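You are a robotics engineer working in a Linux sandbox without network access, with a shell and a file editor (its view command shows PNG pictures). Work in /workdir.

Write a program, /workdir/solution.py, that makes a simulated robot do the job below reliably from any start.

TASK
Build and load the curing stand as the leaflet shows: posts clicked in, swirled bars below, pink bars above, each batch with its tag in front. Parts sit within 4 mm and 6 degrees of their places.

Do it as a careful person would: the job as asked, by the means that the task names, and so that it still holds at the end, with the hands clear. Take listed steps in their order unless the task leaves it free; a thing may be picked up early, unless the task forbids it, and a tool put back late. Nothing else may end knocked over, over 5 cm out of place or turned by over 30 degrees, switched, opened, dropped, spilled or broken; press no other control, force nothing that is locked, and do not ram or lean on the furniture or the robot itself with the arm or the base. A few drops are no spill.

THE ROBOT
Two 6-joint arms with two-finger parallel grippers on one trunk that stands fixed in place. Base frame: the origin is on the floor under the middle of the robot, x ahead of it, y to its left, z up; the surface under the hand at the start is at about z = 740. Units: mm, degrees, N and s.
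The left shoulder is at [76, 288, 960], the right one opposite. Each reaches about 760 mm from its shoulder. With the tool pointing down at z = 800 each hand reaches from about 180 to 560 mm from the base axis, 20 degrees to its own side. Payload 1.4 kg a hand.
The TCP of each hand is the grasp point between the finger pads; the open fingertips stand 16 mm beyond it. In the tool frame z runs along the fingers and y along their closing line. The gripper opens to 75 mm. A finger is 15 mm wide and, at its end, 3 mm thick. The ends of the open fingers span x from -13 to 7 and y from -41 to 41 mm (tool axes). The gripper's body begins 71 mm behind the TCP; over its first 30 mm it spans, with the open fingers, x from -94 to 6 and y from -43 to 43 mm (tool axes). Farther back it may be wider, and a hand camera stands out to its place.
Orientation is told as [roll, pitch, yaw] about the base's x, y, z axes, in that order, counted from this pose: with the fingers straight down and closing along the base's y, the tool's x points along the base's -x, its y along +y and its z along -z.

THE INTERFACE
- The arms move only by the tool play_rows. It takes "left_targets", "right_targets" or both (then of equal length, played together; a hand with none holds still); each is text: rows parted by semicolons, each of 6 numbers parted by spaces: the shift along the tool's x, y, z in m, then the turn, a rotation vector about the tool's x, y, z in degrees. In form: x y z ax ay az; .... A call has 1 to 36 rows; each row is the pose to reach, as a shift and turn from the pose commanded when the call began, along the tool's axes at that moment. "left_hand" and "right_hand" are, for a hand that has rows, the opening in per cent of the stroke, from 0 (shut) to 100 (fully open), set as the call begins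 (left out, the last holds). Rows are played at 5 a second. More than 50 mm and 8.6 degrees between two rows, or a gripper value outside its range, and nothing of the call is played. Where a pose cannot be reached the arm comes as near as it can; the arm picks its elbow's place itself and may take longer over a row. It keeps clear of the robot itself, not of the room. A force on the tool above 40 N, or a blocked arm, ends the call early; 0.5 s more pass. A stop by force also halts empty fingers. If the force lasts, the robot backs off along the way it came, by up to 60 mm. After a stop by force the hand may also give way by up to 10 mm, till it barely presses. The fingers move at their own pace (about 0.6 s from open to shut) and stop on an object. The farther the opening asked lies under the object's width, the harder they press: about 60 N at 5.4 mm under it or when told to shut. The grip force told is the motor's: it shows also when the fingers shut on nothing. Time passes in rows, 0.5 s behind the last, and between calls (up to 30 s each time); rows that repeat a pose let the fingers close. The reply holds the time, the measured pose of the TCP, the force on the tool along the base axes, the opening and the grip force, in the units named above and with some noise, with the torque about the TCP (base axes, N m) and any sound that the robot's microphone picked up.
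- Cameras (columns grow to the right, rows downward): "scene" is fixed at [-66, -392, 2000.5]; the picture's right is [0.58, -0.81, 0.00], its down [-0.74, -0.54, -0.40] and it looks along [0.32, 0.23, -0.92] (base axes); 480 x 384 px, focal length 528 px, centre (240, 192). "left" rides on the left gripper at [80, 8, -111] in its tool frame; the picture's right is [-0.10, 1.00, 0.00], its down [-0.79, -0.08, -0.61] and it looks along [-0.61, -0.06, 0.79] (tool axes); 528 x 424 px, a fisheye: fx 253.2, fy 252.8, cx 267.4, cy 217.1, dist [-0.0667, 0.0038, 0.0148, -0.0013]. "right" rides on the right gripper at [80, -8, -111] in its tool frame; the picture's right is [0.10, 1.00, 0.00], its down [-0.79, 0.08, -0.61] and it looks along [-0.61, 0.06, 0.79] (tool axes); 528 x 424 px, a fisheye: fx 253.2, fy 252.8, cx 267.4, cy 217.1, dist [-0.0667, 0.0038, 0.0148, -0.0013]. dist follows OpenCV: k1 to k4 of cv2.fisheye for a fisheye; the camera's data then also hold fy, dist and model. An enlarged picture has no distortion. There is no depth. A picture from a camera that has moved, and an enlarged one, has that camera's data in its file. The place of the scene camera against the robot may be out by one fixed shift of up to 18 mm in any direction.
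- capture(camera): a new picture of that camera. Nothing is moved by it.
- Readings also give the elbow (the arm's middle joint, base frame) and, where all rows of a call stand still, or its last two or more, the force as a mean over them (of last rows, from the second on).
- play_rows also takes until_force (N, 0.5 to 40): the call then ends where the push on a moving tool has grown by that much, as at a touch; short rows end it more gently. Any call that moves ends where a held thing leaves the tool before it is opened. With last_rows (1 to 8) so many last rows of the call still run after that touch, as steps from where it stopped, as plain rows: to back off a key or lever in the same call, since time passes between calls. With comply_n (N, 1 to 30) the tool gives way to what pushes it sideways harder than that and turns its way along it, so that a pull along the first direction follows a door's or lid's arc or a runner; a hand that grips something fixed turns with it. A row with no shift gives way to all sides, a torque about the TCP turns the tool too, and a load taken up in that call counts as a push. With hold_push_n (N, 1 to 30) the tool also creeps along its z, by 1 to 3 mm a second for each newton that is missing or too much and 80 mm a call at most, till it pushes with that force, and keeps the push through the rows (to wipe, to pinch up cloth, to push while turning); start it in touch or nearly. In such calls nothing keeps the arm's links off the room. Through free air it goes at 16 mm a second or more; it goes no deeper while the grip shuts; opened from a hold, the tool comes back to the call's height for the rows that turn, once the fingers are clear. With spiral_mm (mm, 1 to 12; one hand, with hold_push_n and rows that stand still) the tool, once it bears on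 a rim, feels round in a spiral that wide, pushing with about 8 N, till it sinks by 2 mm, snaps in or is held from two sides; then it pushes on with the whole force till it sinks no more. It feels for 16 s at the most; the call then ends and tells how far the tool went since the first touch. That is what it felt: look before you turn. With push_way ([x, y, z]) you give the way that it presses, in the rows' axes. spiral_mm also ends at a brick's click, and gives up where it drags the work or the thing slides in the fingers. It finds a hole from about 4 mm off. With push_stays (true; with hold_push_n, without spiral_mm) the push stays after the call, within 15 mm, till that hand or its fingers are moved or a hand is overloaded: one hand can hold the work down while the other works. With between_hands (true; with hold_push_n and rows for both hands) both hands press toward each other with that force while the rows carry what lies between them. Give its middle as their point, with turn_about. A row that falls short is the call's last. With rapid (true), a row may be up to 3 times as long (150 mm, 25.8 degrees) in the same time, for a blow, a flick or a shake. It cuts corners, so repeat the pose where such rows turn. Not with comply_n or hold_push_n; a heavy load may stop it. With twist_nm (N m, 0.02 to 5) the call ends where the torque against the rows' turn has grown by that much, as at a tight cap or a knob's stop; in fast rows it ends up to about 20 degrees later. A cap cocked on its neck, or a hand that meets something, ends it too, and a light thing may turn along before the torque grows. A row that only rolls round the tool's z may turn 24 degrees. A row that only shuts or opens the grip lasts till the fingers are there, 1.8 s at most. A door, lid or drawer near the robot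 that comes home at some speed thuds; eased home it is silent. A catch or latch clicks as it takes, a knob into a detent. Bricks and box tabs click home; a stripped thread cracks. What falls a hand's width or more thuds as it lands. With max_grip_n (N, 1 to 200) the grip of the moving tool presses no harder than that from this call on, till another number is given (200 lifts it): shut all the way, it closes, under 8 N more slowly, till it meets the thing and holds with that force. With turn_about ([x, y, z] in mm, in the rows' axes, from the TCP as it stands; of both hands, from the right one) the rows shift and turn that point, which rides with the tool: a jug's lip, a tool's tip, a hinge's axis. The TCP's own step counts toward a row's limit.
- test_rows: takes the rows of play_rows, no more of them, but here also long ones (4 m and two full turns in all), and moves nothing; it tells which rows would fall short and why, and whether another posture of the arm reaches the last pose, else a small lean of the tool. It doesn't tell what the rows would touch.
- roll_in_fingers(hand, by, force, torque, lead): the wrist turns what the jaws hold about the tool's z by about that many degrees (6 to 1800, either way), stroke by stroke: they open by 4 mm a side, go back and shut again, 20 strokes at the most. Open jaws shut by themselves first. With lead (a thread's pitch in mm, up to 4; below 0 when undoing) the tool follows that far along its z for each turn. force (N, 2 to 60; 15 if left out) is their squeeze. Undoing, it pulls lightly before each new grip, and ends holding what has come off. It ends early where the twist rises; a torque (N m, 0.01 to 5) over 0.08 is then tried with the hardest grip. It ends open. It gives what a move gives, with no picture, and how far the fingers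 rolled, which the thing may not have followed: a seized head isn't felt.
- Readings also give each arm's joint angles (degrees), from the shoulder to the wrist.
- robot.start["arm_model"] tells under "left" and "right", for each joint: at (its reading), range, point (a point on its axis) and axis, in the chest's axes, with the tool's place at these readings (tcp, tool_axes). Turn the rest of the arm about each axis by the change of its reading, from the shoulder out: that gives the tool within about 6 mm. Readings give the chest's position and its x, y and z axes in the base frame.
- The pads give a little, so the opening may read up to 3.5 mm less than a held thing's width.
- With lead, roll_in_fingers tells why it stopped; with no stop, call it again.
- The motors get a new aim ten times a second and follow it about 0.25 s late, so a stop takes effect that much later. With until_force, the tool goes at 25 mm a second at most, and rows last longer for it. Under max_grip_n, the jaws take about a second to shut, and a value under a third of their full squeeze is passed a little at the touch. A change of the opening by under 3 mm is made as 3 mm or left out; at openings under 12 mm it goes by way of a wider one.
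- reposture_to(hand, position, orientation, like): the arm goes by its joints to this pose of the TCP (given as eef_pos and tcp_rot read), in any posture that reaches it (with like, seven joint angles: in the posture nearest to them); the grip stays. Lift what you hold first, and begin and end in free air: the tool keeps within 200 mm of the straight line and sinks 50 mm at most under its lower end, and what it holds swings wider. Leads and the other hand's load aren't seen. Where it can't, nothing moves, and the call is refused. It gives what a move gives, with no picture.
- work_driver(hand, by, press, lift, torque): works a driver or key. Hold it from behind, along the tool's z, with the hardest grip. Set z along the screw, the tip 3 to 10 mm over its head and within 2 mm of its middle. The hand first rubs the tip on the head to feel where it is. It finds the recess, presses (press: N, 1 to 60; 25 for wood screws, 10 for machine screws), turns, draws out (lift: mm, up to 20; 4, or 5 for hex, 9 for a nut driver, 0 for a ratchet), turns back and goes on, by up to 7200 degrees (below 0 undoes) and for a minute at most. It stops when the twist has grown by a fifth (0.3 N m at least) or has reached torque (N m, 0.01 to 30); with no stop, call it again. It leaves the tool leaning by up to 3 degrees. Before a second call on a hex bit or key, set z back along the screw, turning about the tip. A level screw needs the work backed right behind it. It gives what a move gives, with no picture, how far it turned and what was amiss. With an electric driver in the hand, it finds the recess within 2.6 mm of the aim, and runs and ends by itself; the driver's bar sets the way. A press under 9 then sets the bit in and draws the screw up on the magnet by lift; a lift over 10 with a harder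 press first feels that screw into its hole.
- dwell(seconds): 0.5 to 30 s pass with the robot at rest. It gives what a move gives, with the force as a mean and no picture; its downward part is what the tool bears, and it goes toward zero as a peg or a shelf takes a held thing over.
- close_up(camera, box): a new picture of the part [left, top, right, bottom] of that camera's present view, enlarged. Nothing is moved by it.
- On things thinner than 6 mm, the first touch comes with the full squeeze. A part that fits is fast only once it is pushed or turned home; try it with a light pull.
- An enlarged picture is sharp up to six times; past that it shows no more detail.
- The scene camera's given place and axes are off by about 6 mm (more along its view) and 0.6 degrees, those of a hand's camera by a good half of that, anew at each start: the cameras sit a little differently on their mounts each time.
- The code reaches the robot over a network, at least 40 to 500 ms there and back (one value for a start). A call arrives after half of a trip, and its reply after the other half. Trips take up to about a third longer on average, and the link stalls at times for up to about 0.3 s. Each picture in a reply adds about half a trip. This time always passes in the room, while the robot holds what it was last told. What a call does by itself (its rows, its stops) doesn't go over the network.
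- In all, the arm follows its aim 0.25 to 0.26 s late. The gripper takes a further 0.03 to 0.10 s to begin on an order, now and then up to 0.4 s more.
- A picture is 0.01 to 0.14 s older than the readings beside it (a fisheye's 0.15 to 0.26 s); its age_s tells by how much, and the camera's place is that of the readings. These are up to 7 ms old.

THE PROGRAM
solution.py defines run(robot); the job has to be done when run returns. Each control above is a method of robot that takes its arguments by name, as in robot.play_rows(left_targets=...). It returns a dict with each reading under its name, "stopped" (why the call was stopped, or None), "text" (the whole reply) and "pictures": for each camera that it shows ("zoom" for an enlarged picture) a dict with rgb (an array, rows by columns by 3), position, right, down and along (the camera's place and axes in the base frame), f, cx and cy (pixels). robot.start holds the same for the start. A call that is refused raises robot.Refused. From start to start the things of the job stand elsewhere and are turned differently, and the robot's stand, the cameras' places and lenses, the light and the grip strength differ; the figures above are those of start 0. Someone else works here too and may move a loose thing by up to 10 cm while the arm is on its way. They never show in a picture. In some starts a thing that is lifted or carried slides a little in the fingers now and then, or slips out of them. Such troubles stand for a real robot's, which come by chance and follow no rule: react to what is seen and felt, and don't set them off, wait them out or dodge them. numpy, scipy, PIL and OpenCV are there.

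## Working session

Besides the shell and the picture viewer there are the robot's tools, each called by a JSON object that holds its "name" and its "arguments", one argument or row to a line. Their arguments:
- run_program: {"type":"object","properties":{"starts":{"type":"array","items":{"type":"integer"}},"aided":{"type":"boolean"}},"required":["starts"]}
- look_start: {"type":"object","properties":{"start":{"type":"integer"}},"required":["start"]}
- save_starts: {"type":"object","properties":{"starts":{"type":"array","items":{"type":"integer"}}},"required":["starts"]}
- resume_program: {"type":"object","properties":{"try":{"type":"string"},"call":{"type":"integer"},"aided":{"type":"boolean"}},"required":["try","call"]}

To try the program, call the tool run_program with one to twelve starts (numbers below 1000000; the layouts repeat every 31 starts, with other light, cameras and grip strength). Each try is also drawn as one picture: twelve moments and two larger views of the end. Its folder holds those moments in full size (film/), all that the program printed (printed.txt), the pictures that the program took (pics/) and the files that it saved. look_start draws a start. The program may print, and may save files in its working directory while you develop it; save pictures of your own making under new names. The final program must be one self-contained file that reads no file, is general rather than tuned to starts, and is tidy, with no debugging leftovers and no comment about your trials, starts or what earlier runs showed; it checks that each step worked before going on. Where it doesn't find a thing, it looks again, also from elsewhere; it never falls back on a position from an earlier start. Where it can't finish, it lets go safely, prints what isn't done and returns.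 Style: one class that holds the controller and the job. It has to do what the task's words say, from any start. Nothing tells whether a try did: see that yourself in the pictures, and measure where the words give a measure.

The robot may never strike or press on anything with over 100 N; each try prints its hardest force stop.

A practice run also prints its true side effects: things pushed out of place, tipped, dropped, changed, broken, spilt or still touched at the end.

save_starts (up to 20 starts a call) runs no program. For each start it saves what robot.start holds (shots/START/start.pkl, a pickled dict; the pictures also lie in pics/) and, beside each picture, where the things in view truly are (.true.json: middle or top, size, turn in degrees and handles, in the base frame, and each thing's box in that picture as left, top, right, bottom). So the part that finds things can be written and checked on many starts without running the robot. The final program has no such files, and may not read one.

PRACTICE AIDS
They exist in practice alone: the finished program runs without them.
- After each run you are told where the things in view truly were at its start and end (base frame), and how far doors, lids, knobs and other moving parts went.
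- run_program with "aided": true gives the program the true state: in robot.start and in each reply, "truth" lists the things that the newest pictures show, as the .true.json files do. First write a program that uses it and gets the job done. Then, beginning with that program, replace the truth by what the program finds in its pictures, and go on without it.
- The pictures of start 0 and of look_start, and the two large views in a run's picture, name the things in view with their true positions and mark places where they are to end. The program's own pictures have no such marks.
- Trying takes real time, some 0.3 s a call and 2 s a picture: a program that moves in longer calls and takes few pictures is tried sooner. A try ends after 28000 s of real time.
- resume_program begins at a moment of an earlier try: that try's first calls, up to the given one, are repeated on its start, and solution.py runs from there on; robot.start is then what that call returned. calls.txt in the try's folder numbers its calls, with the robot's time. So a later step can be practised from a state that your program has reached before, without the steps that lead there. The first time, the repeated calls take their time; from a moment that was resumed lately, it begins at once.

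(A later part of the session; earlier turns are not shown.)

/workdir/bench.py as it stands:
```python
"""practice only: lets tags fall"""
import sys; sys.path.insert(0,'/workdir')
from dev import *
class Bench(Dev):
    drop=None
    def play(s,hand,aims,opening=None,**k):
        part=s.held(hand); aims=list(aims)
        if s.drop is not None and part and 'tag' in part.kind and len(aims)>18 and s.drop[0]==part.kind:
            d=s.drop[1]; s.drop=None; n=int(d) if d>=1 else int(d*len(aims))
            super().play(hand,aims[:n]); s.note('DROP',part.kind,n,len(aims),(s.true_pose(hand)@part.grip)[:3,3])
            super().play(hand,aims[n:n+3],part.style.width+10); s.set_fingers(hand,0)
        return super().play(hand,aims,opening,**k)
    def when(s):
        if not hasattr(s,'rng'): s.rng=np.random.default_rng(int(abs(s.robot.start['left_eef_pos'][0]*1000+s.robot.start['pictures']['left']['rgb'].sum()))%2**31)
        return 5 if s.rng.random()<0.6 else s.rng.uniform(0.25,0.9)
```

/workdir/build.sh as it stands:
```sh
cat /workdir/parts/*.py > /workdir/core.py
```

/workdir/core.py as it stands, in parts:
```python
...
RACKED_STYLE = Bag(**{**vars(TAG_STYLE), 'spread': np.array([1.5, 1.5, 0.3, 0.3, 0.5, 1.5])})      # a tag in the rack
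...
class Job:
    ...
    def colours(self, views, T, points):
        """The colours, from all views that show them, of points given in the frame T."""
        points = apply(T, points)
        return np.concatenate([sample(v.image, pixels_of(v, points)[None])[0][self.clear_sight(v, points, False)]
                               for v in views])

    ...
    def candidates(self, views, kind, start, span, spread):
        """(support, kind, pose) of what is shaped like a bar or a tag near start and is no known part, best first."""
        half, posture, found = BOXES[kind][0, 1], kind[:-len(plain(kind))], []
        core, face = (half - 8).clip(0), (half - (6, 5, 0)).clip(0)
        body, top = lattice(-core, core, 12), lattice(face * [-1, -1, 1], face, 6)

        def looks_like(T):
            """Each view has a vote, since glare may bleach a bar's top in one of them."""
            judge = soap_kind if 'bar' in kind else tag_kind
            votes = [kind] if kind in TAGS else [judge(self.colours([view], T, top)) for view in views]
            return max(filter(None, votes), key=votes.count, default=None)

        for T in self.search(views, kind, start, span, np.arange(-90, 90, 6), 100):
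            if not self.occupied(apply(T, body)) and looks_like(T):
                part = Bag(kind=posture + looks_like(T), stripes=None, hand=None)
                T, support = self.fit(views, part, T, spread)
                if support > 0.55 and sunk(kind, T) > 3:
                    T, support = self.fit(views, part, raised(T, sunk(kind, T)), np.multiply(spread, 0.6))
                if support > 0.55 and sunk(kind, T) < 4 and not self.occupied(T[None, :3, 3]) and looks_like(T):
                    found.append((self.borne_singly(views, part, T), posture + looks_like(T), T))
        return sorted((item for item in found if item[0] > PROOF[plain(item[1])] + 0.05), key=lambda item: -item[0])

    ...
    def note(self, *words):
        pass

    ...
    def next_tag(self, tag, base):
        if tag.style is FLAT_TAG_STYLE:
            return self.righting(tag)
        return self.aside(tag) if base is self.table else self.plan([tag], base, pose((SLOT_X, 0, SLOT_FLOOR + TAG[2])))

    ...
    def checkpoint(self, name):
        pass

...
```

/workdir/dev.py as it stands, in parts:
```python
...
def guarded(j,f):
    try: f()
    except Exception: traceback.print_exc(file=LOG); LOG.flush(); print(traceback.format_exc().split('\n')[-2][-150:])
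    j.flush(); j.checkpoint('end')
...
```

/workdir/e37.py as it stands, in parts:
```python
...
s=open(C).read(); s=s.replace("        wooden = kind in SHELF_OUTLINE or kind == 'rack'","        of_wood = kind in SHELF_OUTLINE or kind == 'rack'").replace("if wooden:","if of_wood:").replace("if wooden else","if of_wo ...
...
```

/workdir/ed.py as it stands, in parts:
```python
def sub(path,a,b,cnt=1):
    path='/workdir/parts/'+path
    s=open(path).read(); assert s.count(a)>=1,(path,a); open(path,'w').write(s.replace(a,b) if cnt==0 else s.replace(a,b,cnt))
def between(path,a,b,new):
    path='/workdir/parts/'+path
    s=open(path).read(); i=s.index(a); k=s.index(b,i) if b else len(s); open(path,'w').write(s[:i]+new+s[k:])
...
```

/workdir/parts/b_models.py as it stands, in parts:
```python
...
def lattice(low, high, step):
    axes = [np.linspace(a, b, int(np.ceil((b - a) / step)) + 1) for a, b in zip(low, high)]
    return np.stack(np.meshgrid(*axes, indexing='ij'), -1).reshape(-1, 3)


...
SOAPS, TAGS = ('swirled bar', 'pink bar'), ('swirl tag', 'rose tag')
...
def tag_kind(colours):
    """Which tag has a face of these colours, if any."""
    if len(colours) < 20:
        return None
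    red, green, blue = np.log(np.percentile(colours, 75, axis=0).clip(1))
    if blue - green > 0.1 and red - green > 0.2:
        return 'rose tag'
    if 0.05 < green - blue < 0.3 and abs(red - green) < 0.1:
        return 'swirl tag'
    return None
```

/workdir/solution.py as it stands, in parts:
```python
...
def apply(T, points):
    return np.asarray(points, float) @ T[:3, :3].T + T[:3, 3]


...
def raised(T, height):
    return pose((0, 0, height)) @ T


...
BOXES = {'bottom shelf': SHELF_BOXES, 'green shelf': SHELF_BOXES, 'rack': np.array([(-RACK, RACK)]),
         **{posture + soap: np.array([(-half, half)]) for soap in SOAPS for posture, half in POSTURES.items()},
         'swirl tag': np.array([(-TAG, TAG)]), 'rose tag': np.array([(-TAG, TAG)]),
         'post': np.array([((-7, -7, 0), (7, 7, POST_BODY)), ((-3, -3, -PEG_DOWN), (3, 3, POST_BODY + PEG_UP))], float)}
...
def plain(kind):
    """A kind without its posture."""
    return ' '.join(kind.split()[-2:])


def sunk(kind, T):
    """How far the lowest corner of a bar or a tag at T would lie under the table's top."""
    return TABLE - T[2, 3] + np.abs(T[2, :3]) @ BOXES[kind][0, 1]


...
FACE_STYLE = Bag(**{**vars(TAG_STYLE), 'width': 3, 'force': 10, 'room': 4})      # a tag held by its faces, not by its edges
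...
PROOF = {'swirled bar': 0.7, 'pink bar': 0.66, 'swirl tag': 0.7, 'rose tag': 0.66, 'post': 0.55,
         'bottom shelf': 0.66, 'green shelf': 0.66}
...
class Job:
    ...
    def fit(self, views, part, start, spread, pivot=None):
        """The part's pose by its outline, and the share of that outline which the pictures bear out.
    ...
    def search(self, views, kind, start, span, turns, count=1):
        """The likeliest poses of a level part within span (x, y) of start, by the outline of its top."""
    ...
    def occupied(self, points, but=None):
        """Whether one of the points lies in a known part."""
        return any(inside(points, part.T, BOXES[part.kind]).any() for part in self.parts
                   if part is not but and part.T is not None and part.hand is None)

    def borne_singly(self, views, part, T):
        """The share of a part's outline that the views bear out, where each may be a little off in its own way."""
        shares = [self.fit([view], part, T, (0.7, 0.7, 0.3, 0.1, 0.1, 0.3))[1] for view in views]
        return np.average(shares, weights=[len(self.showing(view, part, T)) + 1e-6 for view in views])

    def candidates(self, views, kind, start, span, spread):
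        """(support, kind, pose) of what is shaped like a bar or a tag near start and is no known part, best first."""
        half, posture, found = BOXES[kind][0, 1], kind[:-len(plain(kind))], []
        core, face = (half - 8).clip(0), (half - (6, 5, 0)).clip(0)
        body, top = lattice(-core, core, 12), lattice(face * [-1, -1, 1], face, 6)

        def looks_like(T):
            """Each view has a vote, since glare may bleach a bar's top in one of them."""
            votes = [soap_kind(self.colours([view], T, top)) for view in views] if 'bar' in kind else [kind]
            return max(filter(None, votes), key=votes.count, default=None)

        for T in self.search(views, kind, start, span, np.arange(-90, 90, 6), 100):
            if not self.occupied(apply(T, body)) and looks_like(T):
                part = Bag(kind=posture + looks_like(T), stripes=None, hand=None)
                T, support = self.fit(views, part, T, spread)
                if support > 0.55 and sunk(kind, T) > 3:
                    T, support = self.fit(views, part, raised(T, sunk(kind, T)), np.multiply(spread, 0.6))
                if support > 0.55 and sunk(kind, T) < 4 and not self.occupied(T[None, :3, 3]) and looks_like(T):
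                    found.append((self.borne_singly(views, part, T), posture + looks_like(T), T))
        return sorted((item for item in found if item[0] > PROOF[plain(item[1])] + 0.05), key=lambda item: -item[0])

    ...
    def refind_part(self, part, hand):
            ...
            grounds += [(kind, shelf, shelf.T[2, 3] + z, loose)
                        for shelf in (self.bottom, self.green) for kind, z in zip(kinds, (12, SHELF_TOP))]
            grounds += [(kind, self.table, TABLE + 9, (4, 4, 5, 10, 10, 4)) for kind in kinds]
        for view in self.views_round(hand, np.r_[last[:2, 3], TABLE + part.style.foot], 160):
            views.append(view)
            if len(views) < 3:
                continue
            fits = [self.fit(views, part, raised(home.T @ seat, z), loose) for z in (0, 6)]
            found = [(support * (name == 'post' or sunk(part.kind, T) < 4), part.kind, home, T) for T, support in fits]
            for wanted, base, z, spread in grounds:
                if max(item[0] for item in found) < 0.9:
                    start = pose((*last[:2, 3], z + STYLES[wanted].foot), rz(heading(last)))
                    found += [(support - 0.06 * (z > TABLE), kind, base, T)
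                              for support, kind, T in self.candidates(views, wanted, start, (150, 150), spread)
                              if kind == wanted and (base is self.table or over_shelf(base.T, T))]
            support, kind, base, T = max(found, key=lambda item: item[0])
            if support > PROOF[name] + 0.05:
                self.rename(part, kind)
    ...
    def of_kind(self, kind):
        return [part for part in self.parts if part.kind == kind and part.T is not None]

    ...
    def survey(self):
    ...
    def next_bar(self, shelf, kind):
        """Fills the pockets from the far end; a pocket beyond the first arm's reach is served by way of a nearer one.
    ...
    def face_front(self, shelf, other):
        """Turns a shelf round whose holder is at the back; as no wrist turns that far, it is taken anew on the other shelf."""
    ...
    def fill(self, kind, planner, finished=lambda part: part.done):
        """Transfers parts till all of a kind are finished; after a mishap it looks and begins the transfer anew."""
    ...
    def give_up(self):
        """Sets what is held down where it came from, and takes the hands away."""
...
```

```bash
cd /workdir; cat > e46.py <<'EOF'
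from ed import *
between(B,"    red, green, blue = np.log(np.percentile(colours, 75, axis=0).clip(1))",None,'''    red, green, blue = np.log(colours.clip(1)).T
    if ((blue - green > 0.02) & (red - green > 0.2)).mean() > 0.55:
        return 'rose tag'
    cream = (np.abs(red - green - 0.04) < 0.07) & (np.abs(green - blue - 0.11) < 0.06)
    if cream.mean() > 0.65 and 0.04 < (green < np.percentile(green, 75) - 0.25).mean() < 0.4:
        return 'swirl tag'
    return None


''')
sub(C,'''        core, face = (half - 8).clip(0), (half - (6, 5, 0)).clip(0)
        body, top = lattice(-core, core, 12), lattice(face * [-1, -1, 1], face, 6)
''','''        core, face = (half - 8).clip(0), (half - (6, 5, 0)).clip(0)
        body, top = lattice(-core, core, 12), lattice(face * [-1, -1, 1], face, 6)
        judge, top = (soap_kind, top) if 'bar' in kind else (tag_kind, lattice(-(half - 5).clip(0), (half - 5).clip(0), 3))
''')
sub(C,'''            judge = soap_kind if 'bar' in kind else tag_kind
            votes = [kind] if kind in TAGS else [judge(self.colours([view], T, top)) for view in views]
''','''            votes = [judge(self.colours([view], T, top)) for view in views]
''')
EOF
cat ed.py; python3 e46.py; tail -22 parts/b_models.py; sh build.sh; time OMP_NUM_THREADS=1 python3 tdrop2.py plan 2>&1 | cut -c1-200
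```

```text
def sub(path,a,b,cnt=1):
    path='/workdir/parts/'+path
    s=open(path).read(); assert s.count(a)>=1,(path,a); open(path,'w').write(s.replace(a,b) if cnt==0 else s.replace(a,b,cnt))
def between(path,a,b,new):
    path='/workdir/parts/'+path
    s=open(path).read(); i=s.index(a); k=s.index(b,i) if b else len(s); open(path,'w').write(s[:i]+new+s[k:])
A,B,C,D,E,F='a_geometry.py b_models.py c_seeing.py d_moving.py e_job.py f_job.py'.split()
    if len(colours) < 20:
        return None
    if (colours @ PINK[:3] > 0.07 * colours.mean(1)).mean() > 0.6:
        return 'pink bar'
    if (colours @ [1, 0, -1] > 20).mean() > 0.35 and colours.mean(1).std() > 18:
        return 'swirled bar'
    return None


def tag_kind(colours):
    """Which tag has a face of these colours, if any."""
    if len(colours) < 20:
        return None
    red, green, blue = np.log(colours.clip(1)).T
    if ((blue - green > 0.02) & (red - green > 0.2)).mean() > 0.55:
        return 'rose tag'
    cream = (np.abs(red - green - 0.04) < 0.07) & (np.abs(green - blue - 0.11) < 0.06)
    if cream.mean() > 0.65 and 0.04 < (green < np.percentile(green, 75) - 0.25).mean() < 0.4:
        return 'swirl tag'
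    return None


0 rose tag: rose tag 0.93 [ 535. -241.  777.] tilt 1 side -0.37 (2s) PLAN right tilt 25 spare 5 up -0 to [345. 117.] (1s)
0 swirl tag: flat swirl tag 0.94 [549.  -3. 760.] tilt 2 side 0.35 (3s) PLAN left tilt 38 spare 8 up -0 to [400. 162.] (0s)
1 rose tag: rose tag 1.00 [ 374. -325.  758.] tilt 1 side 0.01 (1s) PLAN right tilt 25 spare 5 up -0 to [ 375. -330.] (1s)
1 swirl tag: flat swirl tag 0.93 [507. 195. 759.] tilt 0 side 0.27 (3s) PLAN left tilt 30 spare 8 up 0 to [250. 330.] (0s)
2 swirl tag: flat swirl tag 1.00 [535. 189. 742.] tilt 0 side 0.39 (2s) PLAN left tilt 45 spare 8 up 1 to [450. 264.] (0s)
2 rose tag: flat rose tag 1.00 [ 485. -183.  742.] tilt 1 side 0.40 (1s) PLAN None (4s)
3 swirl tag: flat swirl tag 0.94 [607.  79. 761.] tilt 3 side 0.36 (3s) PLAN None (3s)
3 rose tag: flat rose tag 0.86 [ 552. -163.  742.] tilt 0 side 0.26 (3s) PLAN right tilt 30 spare 0.5 up -0 to [250. 262.] (3s)
4 swirl tag: flat swirl tag 0.85 [503. 159. 753.] tilt 19 side 0.10 (3s) PLAN left tilt 10 spare 8 up 0 to [450. 371.] (1s)
4 rose tag: rose tag 1.00 [541. -50. 777.] tilt 4 side -0.12 (0s) PLAN right tilt 30 spare 5 up -0 to [ 355. -283.] (1s)
5 rose tag: flat rose tag 1.00 [367. 122. 742.] tilt 0 side 0.41 (1s) PLAN left tilt 10 spare 8 up 0 to [450. 211.] (0s)
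5 swirl tag: flat swirl tag 0.94 [431. -50. 812.] tilt 2 side 0.30 (3s) PLAN left tilt 20 spare 8 up -0 to [450. 210.] (0s)
7 rose tag: flat rose tag 0.94 [503.  34. 746.] tilt 3 side 0.24 (3s) PLAN left tilt 20 spare 8 up -0 to [250. 207.] (2s)
11 swirl tag: swirl tag 0.92 [535. 163. 767.] tilt 14 side -0.42 (0s) PLAN left tilt 20 spare 4 up 0 to [352.  37.] (1s)
11 rose tag: rose tag 0.97 [520. -98. 765.] tilt 2 side -0.15 (0s) PLAN right tilt 25 spare 5 up -0 to [ 355. -331.] (1s)
7 swirl tag: flat swirl tag 1.00 [502.  15. 741.] tilt 0 side 0.41 (1s) PLAN None (9s)
13 swirl tag: swirl tag 0.83 [529. 204. 755.] tilt 9 side -0.00 (3s) PLAN None (3s)
16 swirl tag: swirl tag 0.94 [515. 149. 776.] tilt 1 side -0.06 (1s) PLAN None (3s)
16 rose tag: rose tag 0.97 [ 437. -224.  758.] tilt 0 side -0.49 (1s) PLAN right tilt 25 spare 5 up -0 to [ 355. -292.] (1s)
24 swirl tag: flat swirl tag 0.94 [483. 134. 760.] tilt 1 side 0.39 (3s) PLAN left tilt 20 spare 8 up 0 to [350. 266.] (2s)
13 rose tag: flat rose tag 0.84 [511. -72. 755.] tilt 40 side 0.56 (3s) PLAN None (13s)
24 rose tag: flat rose tag 0.94 [ 480. -143.  760.] tilt 1 side 0.25 (2s) PLAN None (5s)
26 rose tag: flat rose tag 0.94 [ 519. -195.  761.] tilt 1 side 0.36 (2s) PLAN right tilt 38 spare 8 up -0 to [350. 221.] (1s)
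26 swirl tag: NOT FOUND [('swir', np.float64(0.75)), ('swir', np.float64(0.72)), ('swir', np.float64(0.71))] (14s)
real	1m0.689s
user	1m53.936s
sys	0m0.650s
```

```bash
cd /workdir; cat mkres.sh; cat whole.py; cat bench_rake.py | head -60; ls runs/069_start0 | grep -v jpg | head -30; cat dev.py
```

```text
#!/bin/sh
# mkres.sh CKPATH 'python statement using j' : writes a resume wrapper as solution.py
cat > solution.py <<EOF
import sys; sys.path.insert(0,'/workdir')
from dev import *
def run(robot):
    j=Dev.restore(robot,'/workdir/runs/$1.pkl')
    def go():
        $2
    guarded(j,go)
EOF
import sys; sys.path.insert(0,'/workdir')
from dev import *
def run(robot):
    j=Dev(robot); guarded(j,j.work)
import sys; sys.path.insert(0,'/workdir')
from bench import *
def run(robot):
    j=Bench(robot)
    def go():
        j.survey(); j.when(); r=j.rng
        h='right'; kind=BATCH[h]
        bar=min(j.of_kind(kind),key=lambda b:b.T[0,3])
        y=j.bottom.T[1,3]-362
        seat=inv(j.table.T)@pose((250,y,770),rz(-90))
        g=j.grasps; j.grasps=lambda *a: [x for x in g(*a) if x[0]==h]
        p=j.task=j.plan([bar],j.table,seat); del j.grasps
        j.approach(p); j.take(p)
        j.travel(h,pose((250,y,800),rz(-90))@inv(bar.grip))
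        T=pose((245,y,778),ry(42)@rz(-90+r.uniform(-10,10)))
        j.glide(h,[T@inv(bar.grip)],8); bar.hand=None; bar.T=pose((270,y,770),rz(-90)); j.set_fingers(h,75)
        j.glide(h,[j.true_pose(h)@pose((0,0,-70))],10)
        j.refind_part(bar,h)
        p=bar.T[:3,3]; R=ry(10)@tool_turn(-90); x=r.uniform(163,200); dy=r.uniform(-6,6)
        j.travel(h,pose((p[0]+45,p[1]+dy,850),R)); j.set_fingers(h,0,20)
        j.glide(h,[pose((p[0]+45,p[1]+dy,772),R),pose((x+36,p[1]+dy,772),ry(20)@tool_turn(-90)),pose((x+60,p[1],860),R)],8)
        j.set_at(bar,j.table,pose((x,p[1],754),bar.T[:3,:3]))
        j.refind_part(bar,h); j.checkpoint('jam')
        full=j.of_kind; j.of_kind=lambda k:[b for b in full(k) if b is bar]
        try: j.fill(kind,lambda: j.next_bar(j.bottom,kind),lambda b: b.done or b is not bar)
        finally: del j.of_kind
        print('DONE')
    ck=j.snapshot
    j.snapshot=lambda: {k:v for k,v in ck().items() if k not in('of_kind','snapshot','grasps')}
    guarded(j,go)
calls.txt
ck0023_swirled_bar.pkl
ck0052_swirled_bar.pkl
ck0080_swirled_bar.pkl
ck0094_trouble.pkl
ck0101_swirled_bar.pkl
ck0127_swirled_bar.pkl
ck0177_swirled_bar.pkl
ck0201_swirled_bar.pkl
ck0223_swirl_tag.pkl
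ck0234_dropped.pkl
ck0245_rose_tag.pkl
ck0259_dropped.pkl
ck0271_end.pkl
film
film.png
log.txt
pics
printed.txt
solution.py
v0002.pkl
v0004.pkl
v0006.pkl
v0008.pkl
v0010.pkl
v0012.pkl
v0015.pkl
v0017.pkl
v0019.pkl
v0021.pkl
"""development wrapper: logs, overlays, checkpoints"""
import pickle,glob,time,os,traceback
import numpy as np
np.set_printoptions(precision=2,suppress=True,linewidth=220)
import core
from core import *
LOG=open('log.txt','w')
class Proxy:
    def __init__(s,r): s._r=r; s.n=0; s.start=r.start; s.Refused=r.Refused; s.truth=None
    def __getattr__(s,k):
        f=getattr(s._r,k)
        def g(**kw):
            s.n+=1; r=f(**kw)
            if 'truth' in r: s.truth=r['truth']
            return r
        return g
def fmt(x):
    if isinstance(x,dict): return ' '.join(f'{k[0]}{fmt(v)}' for k,v in x.items())
    if isinstance(x,(float,np.floating)): return '%.2f'%x
    if isinstance(x,(np.ndarray,list,tuple)):
        try: return '['+' '.join('%.1f'%v if abs(v)>=3 else '%.2f'%v for v in np.ravel(x))+']'
        except Exception: return str(x)
    return str(x)
def draw(j,v,sc=2,extra=()):
    im=np.clip(v.image[:,:,::-1],0,255).astype(np.uint8); im=cv2.resize(im,None,fx=sc,fy=sc,interpolation=cv2.INTER_CUBIC)
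    for p,T in [(p,j.pose_in(v,p)) for p in j.parts if p.T is not None]+list(extra):
        rows=j.showing(v,p,T)
        if not len(rows): continue
        w=borne_out(j.scan(v,rows,T,2)[0])
        for u,ww in zip(pixels_of(v,apply(T,rows[:,:3])),w):
            x,y=((u+.5)*sc).astype(int); im[max(y-1,0):y+1,max(x-1,0):x+1]=(255,0,0) if ww>.4 else (0,0,255)
    return im
class Dev(Job):
    def __init__(s,robot):
        s.pend=None; s.rec=[]
        super().__init__(Proxy(robot))
    def note(s,*w): print(s.robot.n,'%.0f'%s.reply['t'],*[fmt(x) for x in w],file=LOG,flush=True)
    def flush(s):
        if s.pend is not None:
            v,n=s.pend; s.pend=None
            cv2.imwrite('o%04d.jpg'%n,draw(s,v))
            rec=dict(vars(v)); rec['lens']={k:x for k,x in v.lens.items() if k!='rgb'}; rec['image']=np.clip(v.image,0,255).astype(np.uint8)
            pickle.dump((rec,s.snapshot()),open('v%04d.pkl'%n,'wb'))
    def view_from(s,h,pic):
        s.flush(); v=super().view_from(h,pic); s.pend=(v,s.robot.n); return v
    def play(s,*a,**k):
        s.flush(); return super().play(*a,**k)
    def register(s,v,g=None,least=0.3):
        pre=s.true_pose(v.hand,v.read); super().register(v,g,least); s.note('look',v.hand,v.tool[:3,3],'jump',offset(pre,v.tool),v.support)
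    def snapshot(s):
        d={k:v for k,v in vars(s).items() if k not in('robot','pend','rec')}; d['reply']={k:v for k,v in s.reply.items() if k!='pictures'}; return d
    def checkpoint(s,name):
        s.flush(); pickle.dump(s.snapshot(),open('ck%04d_%s.pkl'%(s.robot.n,name),'wb')); s.note('CHECKPOINT',name)
    @classmethod
    def restore(cls,robot,path):
        s=cls.__new__(cls); vars(s).update(pickle.load(open(path,'rb'))); s.pend=None; s.robot=Proxy(robot); s.defaults(); s.robot.n=int(os.path.basename(path)[2:6]); return s
    def zoomed(s,v,part,T,base,under):
        im=np.clip(v.image[:,:,::-1],0,255).astype(np.uint8).copy()
        for p,X in ((part,T),(base,under))[:2-(base is s.table)]:
            rows=s.showing(v,p,X)
            if len(rows):
                for u,w in zip(pixels_of(v,apply(X,rows[:,:3])),borne_out(s.scan(v,rows,X,2)[0])): im[int(u[1]+.5),int(u[0]+.5)]=(255,255,0) if w>.4 else (0,0,255)
        cv2.imwrite('z%04d.png'%s.robot.n,im)
        rec=dict(vars(v)); rec['lens']={k:x for k,x in v.lens.items() if k!='rgb'}; rec['image']=np.clip(v.image,0,255).astype(np.uint8); rec['partT']=T; rec['under']=under
        pickle.dump((rec,s.snapshot()),open('v%04d.pkl'%s.robot.n,'wb'))
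    def pulsed(s,h,q,step,pulse): s.note('  pulse',step,s.angles(h)-q)
    def defaults(s):
        for p in s.parts: vars(p).setdefault('failed',[]); vars(p).setdefault('origin',None); p.style=STYLES.get(p.kind)
        for k,v in dict(aim_doubt={hand: 4*LOST_AIM for hand in SIDE},stickiness={hand: np.array([0.15, 0.05, 0, 0, 0, 0]) for hand in SIDE}).items():
            if not hasattr(s,k): setattr(s,k,v)
def guarded(j,f):
    try: f()
    except Exception: traceback.print_exc(file=LOG); LOG.flush(); print(traceback.format_exc().split('\n')[-2][-150:])
    j.flush(); j.checkpoint('end')
_d=Dev.defaults
def defaults(s):
    _d(s); s.keep_out.sort(key=lambda k: k[1][0,1,2]==TABLE-1)
    for p in s.parts: p.origin=p.origin or (s.table,pose((0,0,30)))
Dev.defaults=defaults
```

View /workdir/v/m.jpg

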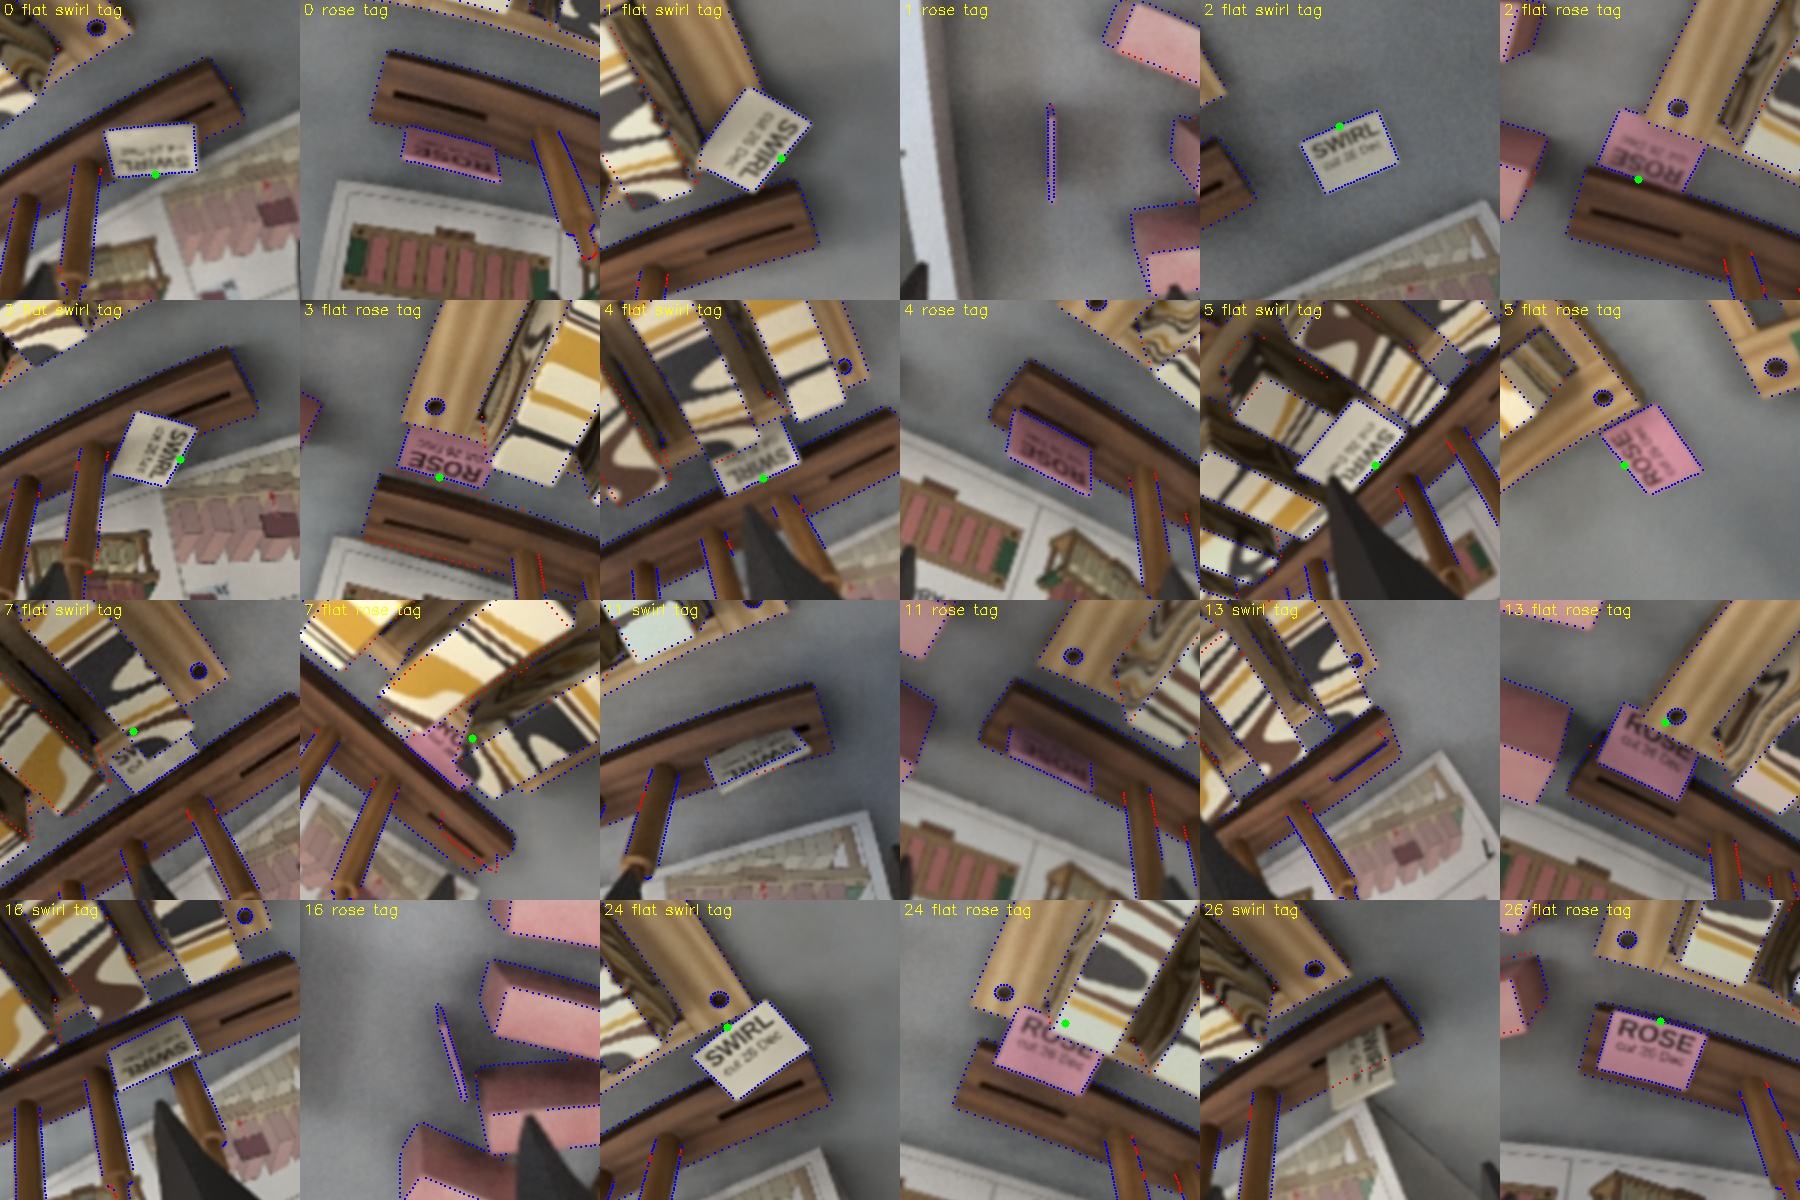

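```bash
cd /workdir; cat runs/069_start0/solution.py
```

```text
import sys; sys.path.insert(0,'/workdir')
from bench import *
def run(robot):
    j=Bench(robot)
    def go():
        j.survey(); b=j.bottom; slot=pose((SLOT_X,0,SLOT_FLOOR+TAG[2])); st,rt=j.of_kind('swirl tag'),j.of_kind('rose tag')
        j.face_front(b,j.green); j.fill('swirled bar',lambda: j.next_bar(b,'swirled bar'))
        rt[0].style=FACE_STYLE
        for tag,planner in ((st[0],lambda: j.plan(st,b,slot)),(rt[0],lambda: j.aside(rt[0]))):
            j.drop=(tag.kind,j.when())
            try: j.transfer(planner)
            except Trouble as t:
                j.note('TROUBLE',t); j.checkpoint('dropped')
                try: j.recover(t.missing)
                except Trouble as t: j.note('TROUBLE',t)
                j.note('TRUTH',[(x['name'],x) for x in (j.robot.truth or []) if 'tag' in str(x)] if 0 else '')
    guarded(j,go)
```

```bash
cd /workdir; cat > e47.py <<'EOF'
from ed import *
between(C,"    def candidates(self",None,'''    def looks_like(self, views, kind, T):
        """Which soap or tag has the colours seen on a part of that shape; each view votes, as glare may bleach one."""
        half = BOXES[kind][0, 1]
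        if 'bar' in kind:
            judge, face = soap_kind, lattice((half - (6, 5, 0)) * [-1, -1, 1], half - (6, 5, 0), 6)
        else:
            judge, face = tag_kind, lattice(-(half - 5).clip(0), (half - 5).clip(0), 3)
        votes = [judge(self.colours([view], T, face)) for view in views]
        return max(filter(None, votes), key=votes.count, default=None)

    def candidates(self, views, kind, start, span, spread):
        """(support, kind, pose) of what is shaped like a bar or a tag near start and is no known part, best first."""
        core, posture, found = (BOXES[kind][0, 1] - 8).clip(0), kind[:-len(plain(kind))], []
        for T in self.search(views, kind, start, span, np.arange(-90, 90, 6), 100):
            if not self.occupied(apply(T, lattice(-core, core, 12))) and (name := self.looks_like(views, kind, T)):
                part = Bag(kind=posture + name, stripes=None, hand=None)
                T, support = self.fit(views, part, T, spread)
                if support > 0.55 and sunk(kind, T) > 3:
                    T, support = self.fit(views, part, raised(T, sunk(kind, T)), np.multiply(spread, 0.6))
                if support > 0.55 and sunk(kind, T) < 4 and not self.occupied(T[None, :3, 3]):
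                    if name := self.looks_like(views, kind, T):
                        found.append((self.borne_singly(views, part, T), posture + name, T))
        return sorted((item for item in found if item[0] > PROOF[plain(item[1])] + 0.05), key=lambda item: -item[0])

''')
sub(E,'''            found = [(support * (name == 'post' or sunk(part.kind, T) < 4), part.kind, home, T) for T, support in fits]
''','''            fits = [(T, support - 0.15 * (name in TAGS and self.looks_like(views, part.kind, T) != name)) for T, support in fits]
            found = [(support * (name == 'post' or sunk(part.kind, T) < 4), part.kind, home, T) for T, support in fits]
''')
EOF
python3 e47.py; sh build.sh
cat > bench_tags.py <<'EOF'
import sys; sys.path.insert(0,'/workdir')
from bench import *
class Limit(Exception): pass
class B2(Bench):
    limit=10**6
    def play(s,*a,**k):
        if s.robot.n>s.limit: raise Limit()
        return super().play(*a,**k)
    def recover(s,m):
        if m is not None and 'tag' in m.kind and m.base is None: s.checkpoint('dropped')
        return super().recover(m)
def run(robot):
    j=B2(robot)
    def go():
        j.survey(); b=j.bottom; st,rt=(j.of_kind(k)[0] for k in TAGS); st.style,rt.style=RACKED_STYLE,FACE_STYLE
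        j.face_front(b,j.green); j.fill('swirled bar',lambda: j.next_bar(b,'swirled bar'))
        for tag,base,fin in ((st,b,lambda t:t.done),(rt,j.table,lambda t: t.base is j.table and t.kind in TAGS)):
            kind=tag.kind; j.drop=(kind,j.when()); j.limit=j.robot.n+150; n=j.robot.n
            try:
                j.fill(kind,lambda: j.next_tag(tag,base),fin); print(kind,'OK',j.robot.n-n)
            except (Trouble,Limit) as t:
                print(kind,'FAIL',repr(t),j.robot.n-n); j.limit=10**6; j.note('FAIL',t); j.give_up()
    guarded(j,go)
EOF
cp bench_tags.py solution.py; python3 -c "import core"
```

```text
(no output)
```

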